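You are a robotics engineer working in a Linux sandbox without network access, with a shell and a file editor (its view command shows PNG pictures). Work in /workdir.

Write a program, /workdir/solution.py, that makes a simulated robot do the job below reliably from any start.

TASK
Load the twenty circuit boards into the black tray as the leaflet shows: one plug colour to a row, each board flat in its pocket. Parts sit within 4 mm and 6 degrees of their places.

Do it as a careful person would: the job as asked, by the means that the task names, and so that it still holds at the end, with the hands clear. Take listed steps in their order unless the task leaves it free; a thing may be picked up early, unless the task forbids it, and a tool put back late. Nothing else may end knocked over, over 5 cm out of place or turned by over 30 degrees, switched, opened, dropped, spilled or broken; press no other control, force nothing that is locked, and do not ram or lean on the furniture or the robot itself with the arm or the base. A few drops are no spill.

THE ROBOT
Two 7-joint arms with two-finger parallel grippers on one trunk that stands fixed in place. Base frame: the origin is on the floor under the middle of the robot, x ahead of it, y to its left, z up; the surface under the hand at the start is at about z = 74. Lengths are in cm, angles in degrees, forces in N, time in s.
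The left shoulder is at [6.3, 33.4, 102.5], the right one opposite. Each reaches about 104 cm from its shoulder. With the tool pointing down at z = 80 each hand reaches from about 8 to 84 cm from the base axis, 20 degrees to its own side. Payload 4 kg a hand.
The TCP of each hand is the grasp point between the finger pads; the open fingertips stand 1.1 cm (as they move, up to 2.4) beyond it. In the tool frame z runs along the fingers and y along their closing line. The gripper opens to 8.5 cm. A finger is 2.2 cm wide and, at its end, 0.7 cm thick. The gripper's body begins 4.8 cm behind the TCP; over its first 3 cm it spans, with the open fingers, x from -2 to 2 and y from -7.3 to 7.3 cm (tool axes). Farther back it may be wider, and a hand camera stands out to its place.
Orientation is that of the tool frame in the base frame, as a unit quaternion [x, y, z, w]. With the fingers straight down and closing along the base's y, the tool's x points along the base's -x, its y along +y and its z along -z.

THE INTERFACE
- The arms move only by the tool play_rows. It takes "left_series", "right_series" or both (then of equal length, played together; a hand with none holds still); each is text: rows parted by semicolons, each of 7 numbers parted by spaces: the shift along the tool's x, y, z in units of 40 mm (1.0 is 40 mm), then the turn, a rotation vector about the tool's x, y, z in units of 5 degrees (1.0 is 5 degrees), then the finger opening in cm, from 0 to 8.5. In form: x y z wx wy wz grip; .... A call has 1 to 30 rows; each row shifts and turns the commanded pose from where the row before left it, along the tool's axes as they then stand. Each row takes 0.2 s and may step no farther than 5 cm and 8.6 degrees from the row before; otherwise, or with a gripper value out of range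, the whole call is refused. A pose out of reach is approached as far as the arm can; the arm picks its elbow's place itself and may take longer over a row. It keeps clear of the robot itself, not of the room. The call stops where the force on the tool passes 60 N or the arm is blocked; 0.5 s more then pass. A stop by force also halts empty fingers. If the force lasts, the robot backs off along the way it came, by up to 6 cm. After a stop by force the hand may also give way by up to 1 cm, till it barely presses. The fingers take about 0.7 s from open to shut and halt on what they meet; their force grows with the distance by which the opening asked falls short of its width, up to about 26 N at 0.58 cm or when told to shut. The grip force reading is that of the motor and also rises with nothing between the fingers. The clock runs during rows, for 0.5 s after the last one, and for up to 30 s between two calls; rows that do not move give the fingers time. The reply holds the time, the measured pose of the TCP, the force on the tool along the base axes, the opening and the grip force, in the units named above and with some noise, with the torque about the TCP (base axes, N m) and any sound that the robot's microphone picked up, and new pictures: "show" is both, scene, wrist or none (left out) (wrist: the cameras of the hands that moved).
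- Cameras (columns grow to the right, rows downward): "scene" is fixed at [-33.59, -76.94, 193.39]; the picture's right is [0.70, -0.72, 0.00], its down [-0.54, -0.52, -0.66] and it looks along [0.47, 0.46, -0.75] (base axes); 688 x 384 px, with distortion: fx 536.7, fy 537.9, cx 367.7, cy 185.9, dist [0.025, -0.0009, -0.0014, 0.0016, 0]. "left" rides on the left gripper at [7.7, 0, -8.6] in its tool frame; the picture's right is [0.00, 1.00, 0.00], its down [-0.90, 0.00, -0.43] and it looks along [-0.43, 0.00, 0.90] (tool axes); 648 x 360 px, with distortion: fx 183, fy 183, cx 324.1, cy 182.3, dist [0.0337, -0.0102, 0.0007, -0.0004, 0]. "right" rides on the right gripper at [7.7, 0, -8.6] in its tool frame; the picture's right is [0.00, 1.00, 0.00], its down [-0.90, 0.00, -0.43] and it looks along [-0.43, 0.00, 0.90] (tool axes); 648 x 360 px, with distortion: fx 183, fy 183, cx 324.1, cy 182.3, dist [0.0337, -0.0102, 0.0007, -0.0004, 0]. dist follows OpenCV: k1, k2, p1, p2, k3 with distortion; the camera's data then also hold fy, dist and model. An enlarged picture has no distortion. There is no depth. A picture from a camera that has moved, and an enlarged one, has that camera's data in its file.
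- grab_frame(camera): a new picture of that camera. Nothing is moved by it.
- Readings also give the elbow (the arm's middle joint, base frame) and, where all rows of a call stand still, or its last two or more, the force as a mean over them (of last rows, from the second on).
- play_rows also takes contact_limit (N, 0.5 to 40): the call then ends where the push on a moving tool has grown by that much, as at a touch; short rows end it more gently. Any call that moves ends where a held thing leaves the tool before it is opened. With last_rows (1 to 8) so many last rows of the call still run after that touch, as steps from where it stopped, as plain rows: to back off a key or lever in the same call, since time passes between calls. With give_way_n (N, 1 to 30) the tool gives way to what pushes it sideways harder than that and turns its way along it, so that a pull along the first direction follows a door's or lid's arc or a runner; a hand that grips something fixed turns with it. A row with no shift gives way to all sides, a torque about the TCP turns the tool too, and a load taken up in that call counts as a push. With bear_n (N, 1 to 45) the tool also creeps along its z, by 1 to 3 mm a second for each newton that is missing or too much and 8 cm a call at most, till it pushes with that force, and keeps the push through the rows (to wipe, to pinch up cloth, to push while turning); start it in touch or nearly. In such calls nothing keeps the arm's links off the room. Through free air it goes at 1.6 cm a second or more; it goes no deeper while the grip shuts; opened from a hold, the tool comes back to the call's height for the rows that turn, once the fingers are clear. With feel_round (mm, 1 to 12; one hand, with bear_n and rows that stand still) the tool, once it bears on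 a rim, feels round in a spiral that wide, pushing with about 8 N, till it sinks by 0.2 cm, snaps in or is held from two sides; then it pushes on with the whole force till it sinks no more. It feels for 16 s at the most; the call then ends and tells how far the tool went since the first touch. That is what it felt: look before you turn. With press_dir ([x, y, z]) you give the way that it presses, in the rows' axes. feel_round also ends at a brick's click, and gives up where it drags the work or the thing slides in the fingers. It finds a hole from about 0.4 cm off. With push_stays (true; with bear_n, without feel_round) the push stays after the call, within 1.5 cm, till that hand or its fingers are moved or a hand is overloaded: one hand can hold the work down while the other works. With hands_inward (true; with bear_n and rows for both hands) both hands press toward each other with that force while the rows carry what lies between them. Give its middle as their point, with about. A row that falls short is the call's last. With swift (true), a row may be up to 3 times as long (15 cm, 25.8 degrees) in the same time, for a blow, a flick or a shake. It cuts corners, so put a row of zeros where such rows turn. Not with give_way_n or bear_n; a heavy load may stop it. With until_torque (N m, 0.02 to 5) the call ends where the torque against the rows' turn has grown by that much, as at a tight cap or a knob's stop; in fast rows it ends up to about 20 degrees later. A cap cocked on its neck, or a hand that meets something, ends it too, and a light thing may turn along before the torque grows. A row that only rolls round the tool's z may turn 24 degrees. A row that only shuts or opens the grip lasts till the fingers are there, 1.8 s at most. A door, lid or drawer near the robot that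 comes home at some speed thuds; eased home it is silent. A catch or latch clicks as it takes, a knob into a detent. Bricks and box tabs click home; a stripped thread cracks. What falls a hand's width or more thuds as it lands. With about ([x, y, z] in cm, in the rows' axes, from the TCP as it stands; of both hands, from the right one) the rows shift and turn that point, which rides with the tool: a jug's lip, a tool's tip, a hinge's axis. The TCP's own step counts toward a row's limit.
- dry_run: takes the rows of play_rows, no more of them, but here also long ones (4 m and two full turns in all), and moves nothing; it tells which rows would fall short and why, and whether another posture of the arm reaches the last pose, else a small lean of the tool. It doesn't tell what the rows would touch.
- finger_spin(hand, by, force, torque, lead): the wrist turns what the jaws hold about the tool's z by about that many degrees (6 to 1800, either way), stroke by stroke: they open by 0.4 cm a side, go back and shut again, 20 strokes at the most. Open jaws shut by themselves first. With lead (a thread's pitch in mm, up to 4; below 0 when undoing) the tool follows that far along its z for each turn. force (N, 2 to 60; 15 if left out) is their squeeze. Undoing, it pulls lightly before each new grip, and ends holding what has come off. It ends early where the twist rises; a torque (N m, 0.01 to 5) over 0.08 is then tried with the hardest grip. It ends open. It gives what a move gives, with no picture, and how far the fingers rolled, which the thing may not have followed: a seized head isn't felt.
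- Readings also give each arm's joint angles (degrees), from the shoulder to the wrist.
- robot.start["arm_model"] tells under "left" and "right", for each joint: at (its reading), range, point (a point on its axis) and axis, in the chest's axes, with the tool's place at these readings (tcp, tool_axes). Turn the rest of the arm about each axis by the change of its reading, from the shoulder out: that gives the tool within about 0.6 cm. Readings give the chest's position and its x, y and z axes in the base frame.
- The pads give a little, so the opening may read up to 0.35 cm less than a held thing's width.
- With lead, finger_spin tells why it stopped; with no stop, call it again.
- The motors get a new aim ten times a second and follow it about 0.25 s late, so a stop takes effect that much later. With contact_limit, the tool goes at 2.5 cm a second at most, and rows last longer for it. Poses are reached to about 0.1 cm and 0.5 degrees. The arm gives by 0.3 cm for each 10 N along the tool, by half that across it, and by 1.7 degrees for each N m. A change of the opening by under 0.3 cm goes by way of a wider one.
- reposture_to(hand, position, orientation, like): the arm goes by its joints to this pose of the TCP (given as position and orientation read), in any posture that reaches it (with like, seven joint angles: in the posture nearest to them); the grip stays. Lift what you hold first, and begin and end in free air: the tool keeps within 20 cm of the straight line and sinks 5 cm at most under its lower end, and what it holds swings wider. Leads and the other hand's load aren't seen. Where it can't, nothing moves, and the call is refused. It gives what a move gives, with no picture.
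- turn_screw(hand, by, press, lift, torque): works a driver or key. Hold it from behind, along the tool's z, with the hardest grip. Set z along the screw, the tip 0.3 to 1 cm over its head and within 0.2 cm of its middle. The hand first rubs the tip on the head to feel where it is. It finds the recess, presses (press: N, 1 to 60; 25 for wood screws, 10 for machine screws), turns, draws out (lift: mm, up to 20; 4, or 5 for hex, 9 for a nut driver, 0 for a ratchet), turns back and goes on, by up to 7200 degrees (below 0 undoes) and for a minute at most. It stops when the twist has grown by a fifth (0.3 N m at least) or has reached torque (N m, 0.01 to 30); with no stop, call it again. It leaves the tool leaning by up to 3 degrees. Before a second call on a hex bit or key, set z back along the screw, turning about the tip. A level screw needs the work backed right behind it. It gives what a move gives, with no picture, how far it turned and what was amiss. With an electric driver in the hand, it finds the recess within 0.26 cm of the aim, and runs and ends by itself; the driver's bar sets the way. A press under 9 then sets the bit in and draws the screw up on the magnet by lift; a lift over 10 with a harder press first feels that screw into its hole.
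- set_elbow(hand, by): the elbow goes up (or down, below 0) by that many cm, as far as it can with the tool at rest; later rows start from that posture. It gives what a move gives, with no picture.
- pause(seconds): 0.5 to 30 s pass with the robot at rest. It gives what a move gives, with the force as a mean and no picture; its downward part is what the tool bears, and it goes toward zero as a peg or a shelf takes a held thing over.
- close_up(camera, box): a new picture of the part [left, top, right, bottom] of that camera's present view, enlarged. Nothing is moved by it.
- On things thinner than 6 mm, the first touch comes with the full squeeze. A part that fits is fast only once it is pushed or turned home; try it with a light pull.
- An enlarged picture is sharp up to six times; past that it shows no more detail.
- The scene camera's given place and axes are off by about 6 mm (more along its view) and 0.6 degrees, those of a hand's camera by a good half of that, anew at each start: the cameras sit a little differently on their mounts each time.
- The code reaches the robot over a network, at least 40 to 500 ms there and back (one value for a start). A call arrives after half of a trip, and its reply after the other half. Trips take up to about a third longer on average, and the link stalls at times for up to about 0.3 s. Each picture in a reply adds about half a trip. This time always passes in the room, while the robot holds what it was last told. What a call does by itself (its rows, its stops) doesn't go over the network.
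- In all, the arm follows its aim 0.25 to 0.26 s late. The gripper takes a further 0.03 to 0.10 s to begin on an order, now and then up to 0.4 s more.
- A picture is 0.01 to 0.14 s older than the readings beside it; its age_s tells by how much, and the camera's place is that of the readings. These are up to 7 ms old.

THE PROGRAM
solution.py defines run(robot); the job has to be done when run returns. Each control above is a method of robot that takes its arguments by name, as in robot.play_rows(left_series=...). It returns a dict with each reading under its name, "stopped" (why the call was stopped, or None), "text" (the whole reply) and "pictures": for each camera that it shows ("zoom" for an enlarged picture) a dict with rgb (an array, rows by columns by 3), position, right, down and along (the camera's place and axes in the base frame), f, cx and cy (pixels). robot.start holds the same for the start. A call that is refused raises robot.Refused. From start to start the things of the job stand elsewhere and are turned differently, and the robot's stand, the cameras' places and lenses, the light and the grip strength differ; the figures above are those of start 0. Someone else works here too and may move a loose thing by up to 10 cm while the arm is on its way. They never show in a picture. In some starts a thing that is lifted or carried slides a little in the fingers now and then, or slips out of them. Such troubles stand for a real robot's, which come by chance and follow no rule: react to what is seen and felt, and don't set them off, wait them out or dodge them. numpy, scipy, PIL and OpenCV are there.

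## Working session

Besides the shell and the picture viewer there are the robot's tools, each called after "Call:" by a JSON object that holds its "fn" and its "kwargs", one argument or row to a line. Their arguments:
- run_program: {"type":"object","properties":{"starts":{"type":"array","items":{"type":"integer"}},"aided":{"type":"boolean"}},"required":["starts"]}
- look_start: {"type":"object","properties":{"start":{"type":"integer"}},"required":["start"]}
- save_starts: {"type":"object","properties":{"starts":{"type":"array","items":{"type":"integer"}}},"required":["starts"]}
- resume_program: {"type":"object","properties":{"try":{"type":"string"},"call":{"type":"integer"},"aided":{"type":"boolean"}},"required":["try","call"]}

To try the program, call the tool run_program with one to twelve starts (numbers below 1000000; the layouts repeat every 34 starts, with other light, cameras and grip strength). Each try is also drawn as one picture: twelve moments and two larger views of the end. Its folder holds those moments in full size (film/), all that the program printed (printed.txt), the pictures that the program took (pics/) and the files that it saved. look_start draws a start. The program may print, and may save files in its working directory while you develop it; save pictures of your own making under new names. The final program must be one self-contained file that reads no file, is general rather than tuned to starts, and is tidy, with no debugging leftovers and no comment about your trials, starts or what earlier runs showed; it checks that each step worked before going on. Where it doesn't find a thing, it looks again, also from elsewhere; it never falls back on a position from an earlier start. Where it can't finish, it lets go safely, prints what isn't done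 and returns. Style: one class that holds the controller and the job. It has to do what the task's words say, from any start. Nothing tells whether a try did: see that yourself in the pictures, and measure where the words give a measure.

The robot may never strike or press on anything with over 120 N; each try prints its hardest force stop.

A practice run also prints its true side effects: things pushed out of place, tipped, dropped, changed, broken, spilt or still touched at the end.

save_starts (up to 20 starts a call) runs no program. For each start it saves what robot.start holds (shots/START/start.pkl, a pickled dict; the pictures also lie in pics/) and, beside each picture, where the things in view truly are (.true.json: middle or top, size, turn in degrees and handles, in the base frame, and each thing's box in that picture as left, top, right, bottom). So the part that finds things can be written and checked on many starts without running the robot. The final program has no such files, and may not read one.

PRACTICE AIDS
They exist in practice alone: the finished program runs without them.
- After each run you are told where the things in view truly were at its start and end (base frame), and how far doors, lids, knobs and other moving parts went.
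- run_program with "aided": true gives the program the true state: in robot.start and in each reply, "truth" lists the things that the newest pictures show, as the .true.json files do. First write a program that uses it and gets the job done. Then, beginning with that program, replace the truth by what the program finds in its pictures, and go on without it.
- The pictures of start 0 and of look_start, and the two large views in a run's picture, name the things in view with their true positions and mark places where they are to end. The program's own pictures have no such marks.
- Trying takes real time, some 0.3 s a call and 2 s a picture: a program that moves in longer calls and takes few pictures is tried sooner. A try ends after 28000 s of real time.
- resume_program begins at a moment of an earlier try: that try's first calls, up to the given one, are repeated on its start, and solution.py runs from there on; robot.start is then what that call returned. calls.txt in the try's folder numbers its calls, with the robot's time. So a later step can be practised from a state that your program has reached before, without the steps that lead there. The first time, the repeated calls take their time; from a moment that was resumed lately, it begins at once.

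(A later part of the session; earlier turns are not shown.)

```bash
cd /workdir && sed -n 420,860p core.py
```

```text
    step, low, half = 0.25, np.array([5.0, -65.0]), np.array([30.0, 27.0])
    ground = grid(low, (120.0, 65.0), step, deck)
    contrast, seen = 0.0, 0
    for view in views:
        light = np.log(sample(view, view.grey, ground) + 10.0)
        valid = np.isfinite(light)
        mean = blurred(np.nan_to_num(light), 8) / np.maximum(blurred(valid.astype(np.float32), 8), 1e-3)
        contrast, seen = contrast + np.nan_to_num(np.clip((light - mean) / 0.15, -1, 1)), seen + valid
    contrast = (contrast / np.maximum(seen, 1)).astype(np.float32)
    pitch = np.array([ROW_PITCH, COLUMN_PITCH])
    extent = pitch * [len(COLOURS), COLUMNS] / 2
    results = []
    for yaw in np.arange(-20.0, 20.5):
        local = moved(turn(2, -yaw), grid(-half, half, step, 0.0))[..., :2]
        cell = (local + extent) % pitch - pitch / 2
        notch = (cell[..., 0] > POCKET_NOTCH[0]) & (cell[..., 1] < POCKET_NOTCH[1])
        dark = (abs(cell) < POCKET_HALF).all(-1) & ~notch & (abs(local) < extent).all(-1)
        light = (abs(local) < extent + 0.5).all(-1) & ~dark
        kernel = (light / light.sum() - dark / dark.sum()).astype(np.float32) / 2
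        _, score, _, (column, row) = cv2.minMaxLoc(cv2.matchTemplate(contrast, kernel, cv2.TM_CCORR))
        results.append((score, shift(*(low + half + step * np.array([row, column])), deck) @ turn(2, yaw)))
    return max(results, key=lambda result: result[0])


def fit_tray(views, guess):
    """Fits the tray's pose and the errors of both cameras' mounts to the pockets' edges.

    Also gives, for each pocket, the share of its outline that a view confirms."""
    marks, normals = outline(POCKET_HALF, POCKET_NOTCH)
    middles = pocket_middles()
    marks, normals = (middles[:, None] + marks).reshape(-1, 3), np.tile(normals, (len(middles), 1))

    def unpack(values):
        tray = guess @ shift(*values[:3]) @ turn(2, values[3])
        return tray, {"left": nudge(values[4:10]), "right": nudge(values[10:16])}

    def misses(values):
        tray, mounts = unpack(values)
        return [((project(view, moved(tray, marks[found]), view.given @ mounts[view.hand]) - pixels)
                 * across).sum(1) for view, (found, pixels, across) in zip(views, edges)]

    values = np.zeros(16)
    for reach in (1.2, 0.8, 0.5, 0.3, 0.15, 0.15):
        tray, mounts = unpack(values)
        edges = []
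        for view in views:
            view.camera = view.given @ mounts[view.hand]
            edges.append(find_edges(view, view.grey, tray, marks, normals, reach, 20))
        values = least_squares(lambda v: np.concatenate(misses(v) + [v[4:]]), values,
                               loss="cauchy", f_scale=max(0.3, 3 * reach - 0.3), max_nfev=30).x
    confirmed = np.zeros(len(marks), bool)
    for (found, _, _), miss in zip(edges, misses(values)):
        confirmed[found] |= abs(miss) < 0.7
    return (*unpack(values), confirmed.reshape(len(middles), -1).mean(1))


def spot_easel(views, low, high, table):
    """The foot of a bright sheet that stands across an area of the mat: a pose on it, or None."""
    middle, half = (low + high) / 2, (high - low) / 2
    best, foot = 0.3, None
    for yaw in np.arange(-15.0, 15.5):
        frame = shift(*middle, table) @ turn(2, yaw)
        ground = moved(frame, grid(-half, half, 0.4, 0.0))
        red = np.array([np.log(sample(view, view.rgb[..., 0], ground) + 10.0) for view in views])
        rises = np.median(np.nan_to_num(red[:, 2:] - red[:, :-2]).max(0), axis=1)
        if rises.max() > best:
            first = np.argmax(rises > 0.8 * rises.max())
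            best, foot = rises.max(), frame @ shift(0.4 * (first + 1) - half[0], 0.0, 0.0)
    return foot


def spot_boards(view, middle, level, least=0.5):
    """Rough poses of the boards that lie at a level around a place, each with a score (0 to 1)."""
    step, half = 0.2, np.array([4.4, 4.4])
    ground = grid(middle[:2] - 32.0, middle[:2] + 32.0, step, level + BOARD_TOP)
    window = grid(-half, half, step, 0.0)
    body = np.mean(BODY, 0) * [1, 1, 0]
    green, grey = sample(view, greenness(view.rgb), ground), np.log(sample(view, view.grey, ground) + 10.0)
    channels = []
    for image, radius, floor in ((np.nan_to_num(green, nan=0.04), 4.4, 0.02), (np.nan_to_num(grey), 2.8, 0.05)):
        image = blurred(image, 0.8)
        disc = np.linalg.norm(window, axis=-1) <= radius
        weight = (disc / disc.sum()).astype(np.float32)
        variance = cv2.filter2D(image ** 2, -1, weight) - cv2.filter2D(image, -1, weight) ** 2
        channels.append((image, disc, np.sqrt(np.maximum(variance, 0) + floor ** 2)))
    yaws, scores = np.arange(0.0, 360.0, 6.0), []
    for yaw in yaws:
        local = moved(turn(2, -yaw), window) + body
        dark = inside(local, CHIP) | inside(local, COIL)
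        bright = (inside(local, CHIP, 0.2) | inside(local, CERAMICS[0]) | inside(local, CERAMICS[1])) & ~dark
        covered = dark | bright | inside(local, PLUG, 0.3) | np.any([inside(local, c) for c in CAPACITORS], 0)
        drawings = ((inside(local, BODY) | inside(local, TAB)) & ~covered, 0.4 * bright - dark)
        score = 0.0
        for drawing, (image, disc, spread) in zip(drawings, channels):
            drawing = blurred(drawing.astype(np.float32), 1.1)
            kernel = disc * (drawing - drawing[disc].mean()) / drawing[disc].std() / disc.sum()
            score = score + cv2.filter2D(image, -1, kernel.astype(np.float32)) / spread / 2
        scores.append(score)
    best, which = np.max(scores, 0), np.argmax(scores, 0)
    best[cv2.dilate(np.isnan(grey).astype(np.uint8), channels[0][1].astype(np.uint8)) > 0] = 0
    found = []
    while best.max() > least:
        at = np.unravel_index(best.argmax(), best.shape)
        found.append((best[at], shift(*ground[at][:2], level) @ turn(2, yaws[which[at]]) @ shift(*-body)))
        best[np.linalg.norm(ground - ground[at], axis=-1) < 4.5] = 0
    return found


def plug_shades(view, pose):
    """How much lighter, redder and bluer than its board a plug looks, or None if that is not seen.

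    Glare falls on the board and the plug's top alike, so it cancels out."""
    top = grid(np.add(PLUG[0], 0.08)[:2], np.add(PLUG[1], -0.08)[:2], 0.08, PLUG[1][2] - 0.1)
    plug, board = (np.stack([sample(view, view.rgb[..., i], moved(pose, points)).ravel() for i in range(3)], -1)
                   for points in (top, grid((-3.0, -2.5), (1.2, 2.5), 0.15, BOARD_TOP)))
    if np.isnan(plug).any() or np.isnan(board).any() or slant(view, pose) > 60:
        return None
    board = board[greenness(board) >= np.percentile(greenness(board), 70)]
    difference = np.log(plug + 10.0) - np.log(np.median(board, 0) + 10.0)
    redder = difference[:, 0] - difference[:, 2]
    return np.percentile([difference.mean(1), redder, -redder], 85, axis=1)


def plug_colour(shades):
    lighter, redder, bluer = np.mean(shades, 0)
    if redder > 0.2:
        return "orange"
    if bluer > 0.28:
        return "blue"
    return "white" if lighter > 0.06 else "black"


def fit_outline(view, image, pose, marks, normals, freedoms, least):
    """Fits a board's pose to the edges where an image rises into it. Also gives each mark's miss."""
    def misses(values):
        return ((project(view, moved(pose @ nudge(values @ freedoms), marks[found])) - pixels) * across).sum(1) / scale

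    errors = np.full(len(marks), np.inf)
    for reach in (0.7, 0.5, 0.3, 0.15):
        found, pixels, across = find_edges(view, image, pose, marks, -normals, reach, least)
        if found.mean() < 0.6:
            return pose, errors
        scale = view.focal / np.linalg.norm(pose[:3, 3] - view.camera[:3, 3])
        fit = least_squares(misses, np.zeros(len(freedoms)), loss="cauchy", f_scale=reach / 8,
                            x_scale=freedoms @ STEP_SIZES, max_nfev=40)
        pose = pose @ nudge(fit.x @ freedoms)
    errors[found] = abs(fit.fun)
    return pose, errors


def learn_pattern(view, guess):
    """Takes the print of a board that lies flat, squared up by its outline. None if that is not seen."""
    marks, normals = outline(BOARD_HALF, BOARD_NOTCH)
    free = marks[:, 0] < PLUG[0][0] - 0.5
    pose, errors = fit_outline(view, view.rgb @ np.float32([-0.3, 1.0, -0.7]), guess,
                               marks[free] + [0.0, 0.0, BOARD_TOP], normals[free], np.eye(6)[[0, 1, 5]], 30)
    if np.mean(errors < 0.04) < 0.8:
        return None
    half = np.array(BOARD_HALF)
    points = grid(-half, half, PATTERN_STEP, BOARD_TOP)
    image = sample(view, view.grey, moved(pose, points))
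    if np.isnan(image).any():
        return None
    flat = (inside(points, BODY) | inside(points, TAB)) & (points[..., 0] < PLUG[0][0] - 0.4)
    features = find_features(image, points, flat)
    for part in (COIL, *CAPACITORS, *CERAMICS):
        flat &= ~inside(points, part)
    size = 2 * round(PATCH_HALF / PATTERN_STEP) + 1
    usable = cv2.erode((flat & ~inside(points, CHIP)).astype(np.uint8), np.ones((size + 2,) * 2), borderValue=0)
    patches = []
    for row, column in np.argwhere(usable):
        if usable[row, column]:
            cv2.circle(usable, (int(column), int(row)), size // 2, 0, -1)
            patches.append((points[row, column], cv2.getRectSubPix(image, (size, size), (float(column), float(row)))))
    return SimpleNamespace(patches=patches, features=features)


def find_features(image, points, mask):
    """Distinct spots of a squared-up image: their points and their descriptors."""
    image = np.nan_to_num(image)
    image = np.clip(128 + 2 * (image - blurred(image, 12)), 0, 255).astype(np.uint8)
    spots, descriptors = cv2.SIFT_create(contrastThreshold=0.02).detectAndCompute(image, mask.astype(np.uint8))
    return np.array([points[round(spot.pt[1]), round(spot.pt[0])] for spot in spots]), descriptors


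def match_patches(view, pattern, guess, slack=4 * STEP_SIZES):
    """Refines a board's pose by small patches of its print. Gives how many agree, and the pose."""
    def misses(change):
        seen = project(view, moved(guess @ nudge(step + change), points))
        return np.r_[(seen - pixels).ravel() / (tolerance * scale), (step + change) / slack]

    step, scale = np.zeros(6), view.focal / np.linalg.norm(guess[:3, 3] - view.camera[:3, 3])
    for reach, tolerance in ((0.48, 0.2), (0.28, 0.08), (0.2, 0.04)):
        pose, half = guess @ nudge(step), np.full(2, PATCH_HALF + reach)
        window = grid(-half, half, PATTERN_STEP, 0.0)
        points, places = [], []
        for point, patch in pattern.patches:
            image = np.nan_to_num(sample(view, view.grey, moved(pose, point + window)))
            scores = cv2.matchTemplate(blurred(image, 0.7), blurred(patch, 0.8), cv2.TM_CCOEFF_NORMED)
            _, best, _, (column, row) = cv2.minMaxLoc(scores)
            if best > 0.6 and 0 < min(row, column) and max(row, column) < len(scores) - 1:
                sides = np.array([scores[[row - 1, row + 1], column], scores[row, [column - 1, column + 1]]])
                peak = [row, column] + (sides[:, 1] - sides[:, 0]) / (4 * best - 2 * sides.sum(1) + 1e-6)
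                points.append(point)
                places.append(point + np.r_[peak * PATTERN_STEP - reach, 0.0])
        if len(points) < 5:
            return 0, guess
        pixels = project(view, moved(pose, places))
        fit = least_squares(misses, np.zeros(6), loss="cauchy", f_scale=0.4, x_scale=STEP_SIZES, max_nfev=40)
        step = step + fit.x
    return np.sum(np.linalg.norm(fit.fun[:-6].reshape(-1, 2), axis=1) < 1), guess @ nudge(step)


def plane_poses(view, points, pixels):
    """The two poses of a board that put points of one of its faces at their pixels."""
    _, turns, shifts, _ = cv2.solvePnPGeneric(points * [1.0, 1.0, 0.0], (pixels - view.centre) / view.focal,
                                              np.eye(3), None, flags=cv2.SOLVEPNP_IPPE)
    steps = [np.r_[offset.ravel(), np.degrees(angles.ravel())] for angles, offset in zip(turns, shifts)]
    return [view.camera @ nudge(step) @ shift(0.0, 0.0, -points[0, 2]) for step in steps if np.isfinite(step).all()]


def find_faces(view, pattern, plane, reach):
    """Fits, as match_patches gives them, of the boards whose print shows on or about a plane."""
    points = grid((-reach, -reach), (reach, reach), PATTERN_STEP, BOARD_TOP)
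    image = sample(view, view.grey, moved(plane, points))
    places, descriptors = find_features(image, points, np.isfinite(image))
    if len(places) < 6:
        return []
    known, known_descriptors = pattern.features
    pairs = [best for best, second in cv2.BFMatcher().knnMatch(descriptors, known_descriptors, k=2)
             if best.distance < 0.82 * second.distance]
    known, places = known[[pair.trainIdx for pair in pairs]], places[[pair.queryIdx for pair in pairs]]
    fits = []
    while len(known) >= 6 and len(fits) < 8:
        affine, agree = cv2.estimateAffine2D(np.float32(known[:, :2]), np.float32(places[:, :2]),
                                             ransacReprojThreshold=0.2)
        if affine is None or agree.sum() < 6:
            break
        agree = agree.ravel() > 0
        if 0.15 < np.linalg.det(affine[:, :2]) < 5.0:
            pixels = project(view, moved(plane, places[agree]))
            fits += [match_patches(view, pattern, pose) for pose in plane_poses(view, known[agree], pixels)]
        known, places = known[~agree], places[~agree]
    return fits


def find_backs(view):
    """Fits of the boards that show their plain back: how many marks of the outline agree, and the pose."""
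    def spread(polygon):
        m = cv2.moments(np.float32(polygon))
        return (np.array([m["m10"], m["m01"]]) / m["m00"],
                np.linalg.cholesky(np.array([[m["mu20"], m["mu11"]], [m["mu11"], m["mu02"]]]) / m["m00"]))

    smooth, size = blurred(view.rgb, 1.3), int(view.focal / 50) | 1
    rough = cv2.morphologyEx(smooth, cv2.MORPH_GRADIENT, np.ones((3, 3))).max(2)
    plain = (greenness(smooth) > 0.06) & (rough < 1.5 + 2.2 * np.percentile(rough, 30))
    plain = cv2.morphologyEx(np.uint8(plain), cv2.MORPH_OPEN, np.ones((size, size)))
    marks, normals = outline(BOARD_HALF, BOARD_NOTCH)
    middle, shape = spread(BOARD_CORNERS[:, :2])
    turned = (marks[:, :2] - middle) @ np.linalg.inv(shape).T @ turn(2, np.arange(0.0, 360.0, 4.0))[:, :2, :2]
    fits = []
    for contour in cv2.findContours(plain, cv2.RETR_EXTERNAL, cv2.CHAIN_APPROX_NONE)[0]:
        if cv2.contourArea(contour) > (view.focal / 9) ** 2:
            centre, stretch = spread(contour)
            guesses = turned @ stretch.T + centre
            gaps = KDTree(contour[:, 0]).query(guesses)[0].mean(1)
            colour = np.median(smooth[cv2.fillPoly(np.zeros_like(plain), [contour], 1) > 0], 0)
            likeness = -np.sqrt(np.linalg.norm(view.rgb - colour, axis=2) + 8.0)
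            for guess in plane_poses(view, marks, guesses[gaps.argmin()]):
                pose, errors = fit_outline(view, likeness, guess, marks, normals, np.eye(6), 3)
                if np.mean(errors < 0.07) > 0.75:
                    fits.append((np.exp(-errors / 0.1).sum(), pose))
    return fits


def same_board(one, other):
    return near(one, other, 2.0, 20.0) and abs(one[2, 3] - other[2, 3]) < 0.8


def distinct(view, fits):
    """The best pose for each board among the fits that have enough support."""
    poses, shapes = [], []
    for support, pose in sorted(fits, key=lambda fit: -fit[0]):
        shape = project(view, moved(pose, BOARD_CORNERS))
        if support >= 8 and all(abs(shape - other).mean() > 0.15 * np.ptp(other, axis=0).max() for other in shapes):
            poses.append(pose)
            shapes.append(shape)
    return poses


def fit_board(view, pattern, guess):
    """The pose of the board that a close view shows nearest to the guess, or None."""
    if slant(view, guess) > 90:
        fits = find_backs(view)
    else:
        fits = [match_patches(view, pattern, guess)]
        if fits[0][0] < 0.6 * len(pattern.patches):
            fits += find_faces(view, pattern, guess @ shift(-1.2, 0.0, 0.0), 6.6)
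    return min(distinct(view, fits), key=lambda pose: np.linalg.norm(between(guess, pose) / STEP_SIZES), default=None)


def find_boards(view, pattern, point):
    """The poses of all boards that a close view shows around a point, however they lie."""
    square = shift(*point)
    square[:3, :3] = (view.camera @ DOWN)[:3, :3]
    planes = [square] + [square @ turn(2, side) @ turn(1, 52.0) for side in range(0, 360, 72)]
    faces = [fit for plane in planes for fit in find_faces(view, pattern, plane, 9.0)]
    return distinct(view, faces + find_backs(view))


# ---------------------------------------------------------------- the controller and the job

class TrayLoader:
    def __init__(self, robot):
        self.robot = robot
        self.readings = dict(robot.start)
        self.arms = {hand: arm_geometry(robot.start["arm_model"][hand], robot.start["chest position"])
                     for hand in HANDS}
        self.opening = dict.fromkeys(HANDS, FULL_OPENING)
        self.mounts = dict.fromkeys(HANDS, np.eye(4))
        self.parked = set()
        self.grips = grip_table()
        self.table = TABLE_GUESS
        self.tray = None
        self.seats = None      # the pose of a board in each pocket
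        self.easels = []
        self.pattern = None
        self.boards = []       # those that lie somewhere: pose, score, shades, colour, pocket
        self.held = None       # the one in a hand: board, hand, width, grip (the tool in the board frame)
        self.failures = []     # poses of the tool at which picking or placing has failed

    # -------- moving

    def tool(self, hand):
        pose = shift(*self.readings[hand + "_position"])
        pose[:3, :3] = Rotation.from_quat(self.readings[hand + "_orientation"]).as_matrix()
        return pose

    def rows(self, hand, poses):
        steps = [between(a, b) for a, b in zip([self.tool(hand), *poses], poses)]
        return [" ".join(f"{value:.5f}" for value in (*step[:3] / 4, *step[3:] / 5, self.opening[hand]))
                for step in steps]

    def follow(self, hand, poses, **options):
        """Plays one row to each pose. False if the move was stopped."""
        rows = self.rows(hand, poses)
        for part in np.array_split(rows, -(-len(rows) // 30)):
            reply = self.robot.play_rows(**{hand + "_series": ";".join(part)}, **options)
            self.readings.update(reply)
            if reply["stopped"]:
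                return False
        return True

    def straight(self, hand, goal, stride=3.0, **options):
        return self.follow(hand, paced([self.tool(hand), goal], stride), **options)

    def feel_to(self, hand, goal):
        """Goes slowly to the goal and stops at a touch."""
        return self.straight(hand, goal, 0.5, contact_limit=6)

    def settle(self, hand, goal, points, tolerance):
        """Corrects the tool until points that ride with it stand over their places."""
        for _ in range(4):
            error = moved(self.tool(hand), points) - moved(goal, points)
            if abs(error[:, :2]).max() < tolerance and abs(error[:, 2]).max() < 0.2:
                break
            if not self.straight(hand, goal):
                return False
        return True

    def set_fingers(self, hand, opening):
        self.opening[hand] = opening
        self.follow(hand, [self.tool(hand)] * 2)

    def height_map(self, without=None):
        """The height of whatever stands on each spot of the table."""
        ground = grid(MAP_LOW, MAP_HIGH, MAP_STEP, self.table)
        heights = ground[..., 2].astype(np.float32)
        for foot in self.easels:
            local = moved(np.linalg.inv(foot), ground)
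            heights += np.clip((local[..., 0] + 0.6) * EASEL_SLOPE, 0, EASEL_HEIGHT) * (abs(local[..., 1]) < EASEL_HALF)
        blocks = [(shift(*arm.shoulder), ((-5.0, -5.0, 0.0), (5.0, 5.0, 0.0)), 1.0) for arm in self.arms.values()]
        if self.tray is not None:
            (x_in, y_in), (x_out, y_out) = RIM_INNER, RIM_OUTER
            blocks += [(self.tray, ((-x_out, -y_out, 0.0), (x_out, y_out, 0.0)), 0.0), (self.tray, BENCH_RAIL, 0.0)]
            for frame in (self.tray, self.tray @ turn(2, 180.0)):
                blocks.append((frame, ((x_in, -y_out, 0.0), (x_out, y_out, RIM_HEIGHT)), 0.1))
                blocks.append((frame, ((-x_out, y_in, 0.0), (x_out, y_out, RIM_HEIGHT)), 0.1))
        for board in self.boards:
            if board is not without:
                blocks += [(board.pose, box, 0.2) for box in (BODY, TAB, PLUG, *CAPACITORS)]
        for frame, box, margin in blocks:
            points = moved(frame, corners(box, margin))
            cells = np.int32(np.round((points[:, :2] - MAP_LOW) / MAP_STEP)).clip(0, np.array(heights.shape) - 1)
            (top, left), (bottom, right) = cells.min(0), cells.max(0) + 1
            area = heights[top:bottom, left:right]
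            shape = cv2.convexHull(np.int32(cells - [top, left])[:, ::-1].copy())
            np.maximum(area, cv2.fillConvexPoly(np.zeros_like(area), shape, points[:, 2].max()), out=area)
        return heights

    def ways(self, hand, goal):
        """Ways from above the tool to above the goal that clear everything, the best first."""
        arm, start = self.arms[hand], self.tool(hand)
        joints = self.readings[hand + "_joint angles"] * arm.senses
        twists = []
        for pose, angles in ((start, joints), (goal, posture(arm, goal).joints * arm.senses)):
            wound = -angles[6] - angles[4] * max(np.cos(np.radians(angles[5])), 0.0)
            twists.append(wound + wrap(twist_of(arm, pose) - wound) + bearing(wrist_of(arm, pose)))
        yaw = twists[1] - twists[0]
        ways = [sweep(arm, start, goal, yaw, 49)]
        for upright in (False, True):
            first, last = drawn_in(arm, start, upright), drawn_in(arm, goal, upright)
            ways.append(np.concatenate([sweep(arm, start, first, 0.0, 9)[:-1], sweep(arm, first, last, yaw, 33),
                                        sweep(arm, last, goal, 0.0, 9)[1:]]))
        points = hand_points(0.0, FULL_OPENING)
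        carrying = self.held and self.held.hand == hand
        if carrying:
            # A board goes in a straight line if it can, which keeps it over the table, and it stays low.
            ways.insert(0, ways[0].copy())
            ways[0][:, :3, 3] = np.linspace(start[:3, 3], goal[:3, 3], len(ways[0]))
            points = np.vstack([points, moved(np.linalg.inv(self.held.grip), board_points())])
        heights = cv2.dilate(self.height_map(), np.ones((15, 15), np.uint8))
        for way in ways:
            lowest = (way[:, 2, :3] @ points.T).min(1) + way[:, 2, 3]
            needed = np.maximum(lowest - clearance(heights, way, points), self.table + PLUG[1][2]) + 1.3
            way[:, 2, 3] += np.maximum((arch(way, needed) if carrying else needed.max()) - lowest, 0.0)
        return sorted(ways, key=lambda way: np.isinf(posture(arm, way[4:-4]).cost).any())

    def travel(self, hand, goal, may_reposture=True):
        """Up, across and down to the goal. True if it got there."""
        self.parked.discard(hand)
        for way in self.ways(hand, goal):
            check = self.robot.dry_run(**{hand + "_series": ";".join(self.rows(hand, [*way[::2], goal]))})
            if "fall short" not in check["text"]:
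                poses = paced([self.tool(hand), way[0]], 3.0) + paced(way) + paced([way[-1], goal], 3.0)
                if not self.follow(hand, poses):
                    return False
                self.raise_elbow(hand)
                bent_back = self.readings[hand + "_joint angles"][5] * self.arms[hand].senses[5] < 0
                if near(self.tool(hand), goal, 1.0, 3.0) and not (bent_back and may_reposture and not self.held):
                    return True
```

```bash
cd /workdir && sed -n 860,1200p core.py
```

```text
                    return True
                break
        return may_reposture and self.reposture(hand, goal) and self.travel(hand, goal, False)

    def raise_elbow(self, hand):
        wanted = posture(self.arms[hand], self.tool(hand))
        sag = float(wanted.elbow_height) - self.readings[hand + "_elbow"][2]
        if sag > 8.0 and np.isfinite(wanted.cost):
            try:
                self.readings.update(self.robot.set_elbow(hand=hand, by=round(min(sag, 20.0), 1)))
            except self.robot.Refused:
                pass

    def reposture(self, hand, goal):
        """Unwinds the arm, high above the table, into the posture that suits the goal."""
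        arm, start = self.arms[hand], self.tool(hand)
        first, last = (raised(drawn_in(arm, pose, True), self.table + 26.0 - pose[2, 3]) for pose in (start, goal))
        clear = raised(start, max(self.table + 14.0 - start[2, 3], 0.0))
        if not self.follow(hand, paced([start, clear], 3.0) + paced(sweep(arm, clear, first, 0.0, 9))):
            return False
        try:
            reply = self.robot.reposture_to(hand=hand, position=last[:3, 3].tolist(),
                                            orientation=Rotation.from_matrix(last[:3, :3]).as_quat().tolist(),
                                            like=posture(arm, last).joints.tolist())
        except self.robot.Refused:
            return False
        self.readings.update(reply)
        return not reply["stopped"]

    def park(self, hand):
        if hand not in self.parked:
            x, y, _ = self.arms[hand].shoulder
            rest = shift(x, y, self.table + 26.0) @ turn(2, SIDE[hand] * 40.0) @ shift(42.0, 0.0, 0.0)
            if self.travel(hand, rest @ turn(2, 180.0) @ DOWN):
                self.parked.add(hand)

    def go(self, hand, goal):
        """Travels to the goal with the other hand out of the way."""
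        self.park(HANDS[1 - HANDS.index(hand)])
        return self.travel(hand, goal)

    # -------- looking

    def picture(self, hand, box=CLEAR_VIEW):
        shot = self.robot.close_up(camera=hand, box=list(box))["pictures"]["zoom"]
        given = shift(*shot["position"])
        given[:3, :3] = Rotation.from_matrix(np.c_[shot["right"], shot["down"], shot["along"]]).as_matrix()
        rgb = np.asarray(shot["rgb"], np.float32)
        return SimpleNamespace(hand=hand, rgb=rgb, grey=rgb.mean(2), given=given, camera=given @ self.mounts[hand],
                               focal=shot["f"], centre=np.array([shot["cx"], shot["cy"]]))

    def picture_of(self, hand, points):
        """An enlarged picture that takes in the points."""
        first = self.robot.start["pictures"][hand]
        axes = Rotation.from_quat(self.robot.start[hand + "_orientation"]).as_matrix()
        mount = shift(*CAMERA_MOUNT)
        mount[:3, :3] = axes.T @ np.c_[first["right"], first["down"], first["along"]]
        lens = SimpleNamespace(camera=self.tool(hand) @ mount @ self.mounts[hand], focal=first["f"],
                               centre=np.array([first["cx"], first["cy"]]))
        pixels = project(lens, points)
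        size = np.array(first["rgb"].shape[1::-1])
        low = np.clip(pixels.min(0), 0, size - 40)
        return self.picture(hand, [int(value) for value in (*low, *np.clip(pixels.max(0), low + 40, size))])

    def picture_of_board(self, hand, pose, margin=1.5):
        return self.picture_of(hand, moved(pose, np.vstack([corners(BODY, margin), corners(PLUG, margin / 2)])))

    def face(self, hand, point, distance, twist=None, lean=0.0, roll=0.0):
        """Brings a camera to look down on a point, as nearly as it can with the given twist, lean
        (toward the shoulder) and roll (to the side)."""
        arm = self.arms[hand]
        leans, twists = np.meshgrid(np.arange(-20.0, 56.0, 5.0), np.arange(-150.0, 151.0, 15.0))
        poses = (shift(*point) @ turn(2, bearing(point - arm.shoulder)) @ turn(0, roll) @ turn(1, -leans)
                 @ shift(0.0, 0.0, distance) @ turn(2, 180.0 + twists) @ turn(1, CLEAR_VIEW_LEAN)
                 @ DOWN @ shift(*-np.array(CAMERA_MOUNT)))
        cost = posture(arm, poses).cost + abs(leans - lean) / 10
        cost += abs(twists - twist_of(arm, self.tool(hand))) / 200 if twist is None else abs(twists - twist) / 30
        cost[clearance(self.height_map(), poses, hand_points(0.0, FULL_OPENING)) < 5.0] = np.inf
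        self.opening[hand] = FULL_OPENING
        return np.isfinite(cost.min()) and self.go(hand, poses[np.unravel_index(cost.argmin(), cost.shape)])

    def nearest_hand(self, point):
        return min(HANDS, key=lambda hand: np.linalg.norm(point - self.arms[hand].shoulder))

    def find_tray(self):
        """Finds the tray, then views it from several sides to calibrate both cameras on it."""
        deck, overviews = self.table + DECK_HEIGHT, []
        for x, y in ((58.0, 10.0), (50.0, 28.0), (70.0, 18.0)):
            for hand in HANDS:
                if self.face(hand, np.array([x, SIDE[hand] * y, deck]), 40.0, twist=SIDE[hand] * 105):
                    overviews.append(self.picture(hand))
            score, guess = spot_tray(overviews, deck) if overviews else (0.0, None)
            if score < 0.2:
                continue
            self.tray, views = guess, []
            for hand in reversed(HANDS):
                side = SIDE[hand]
                for along, across, twist, lean in ((-12, 10, 90, -15), (-10, -6, 0, 0), (14, 8, 0, 30),
                                                   (6, -4, -75, 10), (0, 6, -150, 25), (-12, 2, -150, 0)):
                    if self.face(hand, moved(guess, (along, side * across, 0.0)), 23.0, side * twist, lean):
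                        views.append(self.picture(hand))
            if all(sum(view.hand == hand for view in views) >= 4 for hand in HANDS):
                tray, mounts, confirmed = fit_tray(views, guess)
                if confirmed.min() > 0.4:
                    self.tray, self.mounts, self.table = tray, mounts, tray[2, 3] - DECK_HEIGHT
                    self.seats = raised(tray @ shift(*pocket_middles().T), -POCKET_DEPTH)
                    return True
        return False

    def over_tray(self, points, margin=0.0):
        return (abs(moved(np.linalg.inv(self.tray), points)[..., :2]) < np.add(RIM_OUTER, margin)).all(-1)

    def table_spots(self, hand):
        """Points that cover the table on one side of the tray."""
        spots = ((37, 10), (26, 32), (3, 32), (-20, 32), (-9, 44), (14, 44), (24, 55), (2, 57), (-20, 57))
        return [np.r_[self.tray[:2, 3] + [x, SIDE[hand] * y], self.table] for x, y in spots]

    def count(self, colour):
        return sum(board.colour == colour for board in self.boards)

    def add_board(self, pose):
        """Until its plug has been seen, a board is taken to have the colour that is most lacking."""
        colour = min(COLOURS, key=self.count)
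        self.boards.append(SimpleNamespace(pose=pose, score=0.0, shades=[], colour=colour, pocket=None))
        return self.boards[-1]

    def forget(self, board):
        self.boards = [other for other in self.boards if other is not board]

    def note_boards(self, view, point):
        """Notes the boards that a view from afar shows on the table."""
        for score, pose in spot_boards(view, point, self.table):
            shades = plug_shades(view, pose)
            if shades is not None and not self.over_tray(pose[:3, 3], 1.0):
                known = [board for board in self.boards
                         if np.linalg.norm((moved(board.pose, BODY) - moved(pose, BODY)).mean(0)) < 3.0]
                board = known[0] if known else self.add_board(pose)
                if score > board.score:
                    board.shades = board.shades if same_board(board.pose, pose) else []
                    board.pose, board.score = pose, score
                if same_board(board.pose, pose):
                    board.shades.append(shades)
                    board.colour = plug_colour(board.shades)

    def survey(self):
        """Looks over the table on both sides of the tray for boards, and for the leaflet's easel."""
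        middle, easels = self.tray[:2, 3], []
        self.easels = [shift(*(middle + [22.0, side * 44.0]), self.table) for side in SIDE.values()]
        for hand, side in SIDE.items():
            views = []
            for point in self.table_spots(hand):
                if self.face(hand, point, 35.0, side * 90.0):
                    views.append(self.picture(hand))
                    self.note_boards(views[-1], point)
            area = np.sort([middle + [10.0, side * 27.0], middle + [40.0, side * 61.0]], axis=0)
            easels.append(spot_easel(views, *area, self.table) if views else None)
        self.easels = [foot for foot in easels if foot is not None]

    def learn_boards(self):
        """Photographs the print of one board; all close measurements match against it."""
        def awkwardness(board):
            place = board.pose[:3, 3]
            reach = np.linalg.norm((place - self.arms[self.nearest_hand(place)].shoulder)[:2])
            return abs(reach - 48) / 100 - board.score

        for board in sorted(self.boards, key=awkwardness):
            place = moved(board.pose, (1.0, 0.0, 0.0))
            hand = self.nearest_hand(place)
            if self.face(hand, place, 19.0):
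                self.pattern = learn_pattern(self.picture_of_board(hand, board.pose, 1.0), board.pose)
                if self.pattern:
                    return True
        return False

    def record(self, board, view, pose):
        """Takes a close measurement into what is known of a board."""
        for level in self.table + np.array([0.0, DECK_HEIGHT - POCKET_DEPTH, DECK_HEIGHT]):
            if abs(pose[2, 3] - level) < 0.35 and arccos(pose[2, 2]) < 3.5:
                flat = shift(*pose[:2, 3], level) @ turn(2, yaw_of(pose))
                _, pose = match_patches(view, self.pattern, flat, (4.0, 4.0, 0.02, 0.2, 0.2, 60.0))
        if not same_board(board.pose, pose):
            board.shades = []
        shades = plug_shades(view, pose)
        if shades is not None:
            board.shades.append(shades)
            board.colour = plug_colour(board.shades)
        board.pose = pose
        board.pocket = next((pocket for pocket in self.row_of(board.colour)
                             if near(self.seats[pocket], pose, 0.4, 4.0)), None)

    def could_be(self, board, pose):
        """Whether a measured pose is neither under the table, nor in the air, nor that of another known board."""
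        return (moved(pose, BOARD_CORNERS)[:, 2].min() > self.table - 0.7
                and clearance(self.height_map(without=board), pose, board_points()) < 3.0
                and not any(same_board(other.pose, pose) for other in self.boards if other is not board))

    def measure(self, hand, board):
        """Measures a resting board from where the hand stands. False if it is not seen there."""
        view = self.picture_of_board(hand, board.pose)
        pose = fit_board(view, self.pattern, board.pose)
        if pose is None or not self.could_be(board, pose):
            return False
        self.record(board, view, pose)
        return True

    def strays(self, view, middle, radius):
        """Places around the middle where a view shows green that no known board accounts for."""
        smooth = blurred(view.rgb, 1.5)
        green = np.uint8((greenness(smooth) > 0.08) & (smooth[..., 0] + 12 > 0.88 * (smooth[..., 2] + 12)))
        for board, box in itertools.product(self.boards, (BODY, TAB, PLUG)):
            cv2.fillConvexPoly(green, cv2.convexHull(np.int32(project(view, moved(board.pose, corners(box, 0.7))))), 0)
        green = cv2.morphologyEx(green, cv2.MORPH_CLOSE, np.ones((7, 7)))
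        _, _, boxes, centres = cv2.connectedComponentsWithStats(green)
        heights, depths, places = self.height_map(), np.arange(5.0, 80.0, 0.5), []
        for area, centre in sorted(zip(boxes[1:, cv2.CC_STAT_AREA], centres[1:]), key=lambda blob: -blob[0]):
            ray = moved(view.camera, depths[:, None] * np.r_[(centre - view.centre) / view.focal, 1.0])
            hit = np.argmax(height_over(heights, ray) < 1.5)
            if area * (depths[hit] / view.focal) ** 2 > 2.5 and np.linalg.norm((ray[hit] - middle)[:2]) < radius:
                places.append(ray[hit])
        return places

    def examine(self, hand, place):
        """Notes the boards that an enlarged picture of a place shows. True if any was not known."""
        across = self.tool(hand)[:3, :2].T
        view = self.picture_of(hand, place + 7.0 * np.vstack([across, -across]))
        poses = [pose for pose in find_boards(view, self.pattern, place) if self.could_be(None, pose)]
        for pose in poses:
            self.record(self.add_board(pose), view, pose)
        return bool(poses)

    def inspect(self, point):
        """Looks closely at a place, from side after side, until it shows a board that was not known."""
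        hand, empty = self.nearest_hand(point), 0
        for lean, roll in ((0, 0), (45, 0), (10, 45), (10, -45), (35, 35), (35, -35)):
            if empty < 3 and self.face(hand, point, 21.0, lean=lean, roll=roll):
                places = self.strays(self.picture(hand), point, 8.0)
                if places and self.examine(hand, places[0]):
                    return True
                empty += not places
        return False

    def on_easel(self, point):
        area = ((-1.0, -EASEL_HALF), (EASEL_HEIGHT, EASEL_HALF))
        return any(inside(moved(np.linalg.inv(foot), point), area) for foot in self.easels)

    def search(self, places):
        """Looks for a board that lies near one of the places and is not known. True once there is one.

        After the first round it also looks where green proves nothing: on known boards and on the leaflet."""
        tried = []
        for offset, place in itertools.product(((0.0, 0.0), (-8.0, 8.0), (5.0, -9.0)), places):
            point = np.r_[place[:2] + offset, self.table + 2.0]
            hand = self.nearest_hand(point)
            if not self.face(hand, point, 30.0):
                continue
            covered = [board.pose[:3, 3] for board in self.boards if np.linalg.norm(board.pose[:3, 3] - point) < 14.0]
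            for stray in self.strays(self.picture(hand), place, 18.0):
                if self.on_easel(stray):
                    covered.append(stray)
                elif all(np.linalg.norm(stray - other) > 4.0 for other in tried):
                    if self.inspect(stray):
                        return True
                    tried.append(stray)
            if any(offset) and any(self.examine(hand, spot) for spot in covered):
                return True
        return False

    def find_again(self, hand, board):
        """Measures a board where it should be. If it is not seen there, searches for it and gives False."""
        if self.measure(hand, board):
            return True
        self.forget(board)
        self.search([board.pose[:3, 3]])
        return False

    def is_seated(self, hand, board):
        return self.measure(hand, board) and board.pocket is not None

    def visit(self, board):
        """Measures a board from right above it."""
        hand = self.nearest_hand(board.pose[:3, 3])
        if self.face(hand, board.pose[:3, 3], 21.0):
            self.find_again(hand, board)

    def recount(self):
        """Looks anew at the plugs of any colour with too many boards, and everywhere for missing boards."""
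        for board in sorted(self.boards, key=lambda board: len(board.shades)):
            if self.count(board.colour) > COLUMNS:
                self.visit(board)
        places = [*self.table_spots("left"), *self.seats[[1, 3, 8, 13, 18, 16, 11], :3, 3], *self.table_spots("right")]
        while len(self.boards) < len(self.seats) and self.search(places):
            pass

    # -------- planning

    @staticmethod
    def row_of(colour):
        return [pocket for pocket in range(len(COLOURS) * COLUMNS) if COLOURS[pocket // COLUMNS] == colour]

    def free_pockets(self, colour):
        return [pocket for pocket in self.row_of(colour) if all(board.pocket != pocket for board in self.boards)]

    def failure_costs(self, tools):
        """An extra cost for poses of the tool that are like one that has failed."""
        alike = np.array([0.22, 0.22, 0.22, 1.5])
        return 3.0 * sum((abs(tools - failure) < alike).all((-1, -2)) for failure in self.failures)

    def grip_costs(self, hand, heights, poses, grips, gap=APPROACH_GAP):
        """For boards at the poses, the cost of each of the grips; infinite where it does not work."""
        arm, widths = self.arms[hand], self.grips.width[grips]
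        tools = poses[..., None, :, :] @ self.grips.pose[grips]
        lift = np.maximum(self.tray[2, 3] + RIM_HEIGHT + 1.3 - poses[..., None, 2, 3], 4.0)
        cost = np.maximum(posture(arm, tools).cost, posture(arm, raised(tools, lift)).cost)
        for width in np.unique(widths):
            chosen = np.isfinite(cost) & (widths == width)
            if chosen.any():
                gaps = clearance(heights, tools[chosen], hand_points(width, width + gap))
                cost[chosen] += np.where(gaps < 0.08, np.inf, 0.0)
        return cost + self.failure_costs(tools) + self.grips.cost[grips] / 2

    def free_at(self, heights, poses, margin):
        """For each pose of a flat board, whether nothing stands up within a margin round it."""
        half = np.add(BOARD_HALF, margin)
        return clearance(heights, poses, grid(-half, half, 0.4, 0.0).reshape(-1, 3)) > -0.05

    def entries(self, heights, colour):
        """The poses in which a board can be let go over the open pockets of its row."""
        seats = self.seats[self.free_pockets(colour)]
        return raised(seats[self.free_at(heights, raised(seats, POCKET_DEPTH), 0.0)], ENTRY_HEIGHT)

    def resting_places(self, heights, on_deck):
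        """Free poses in which a board can be laid down: on the table, or also across the deck's ribs."""
        spots = [(x, side * y, -DECK_HEIGHT) for x in range(-18, 12, 7) for y in (31, 39, 47) for side in SIDE.values()]
        if on_deck:
            spots += [(row * ROW_PITCH, (column + 0.5) * COLUMN_PITCH + 0.3, 0.0)
                      for row in (-1.88, -1.05) for column in (-2, -1, 0, 1)]
        poses = (self.tray @ shift(*np.array(spots).T)[:, None] @ turn(2, np.arange(0.0, 360.0, 30.0))
                 @ shift(-0.7, 0.0, 0.0)).reshape(-1, 4, 4)
        return poses[self.free_at(heights, poses, 0.6)]

    def best_leg(self, board, heights, picks, targets, extra, gap=APPROACH_GAP):
```

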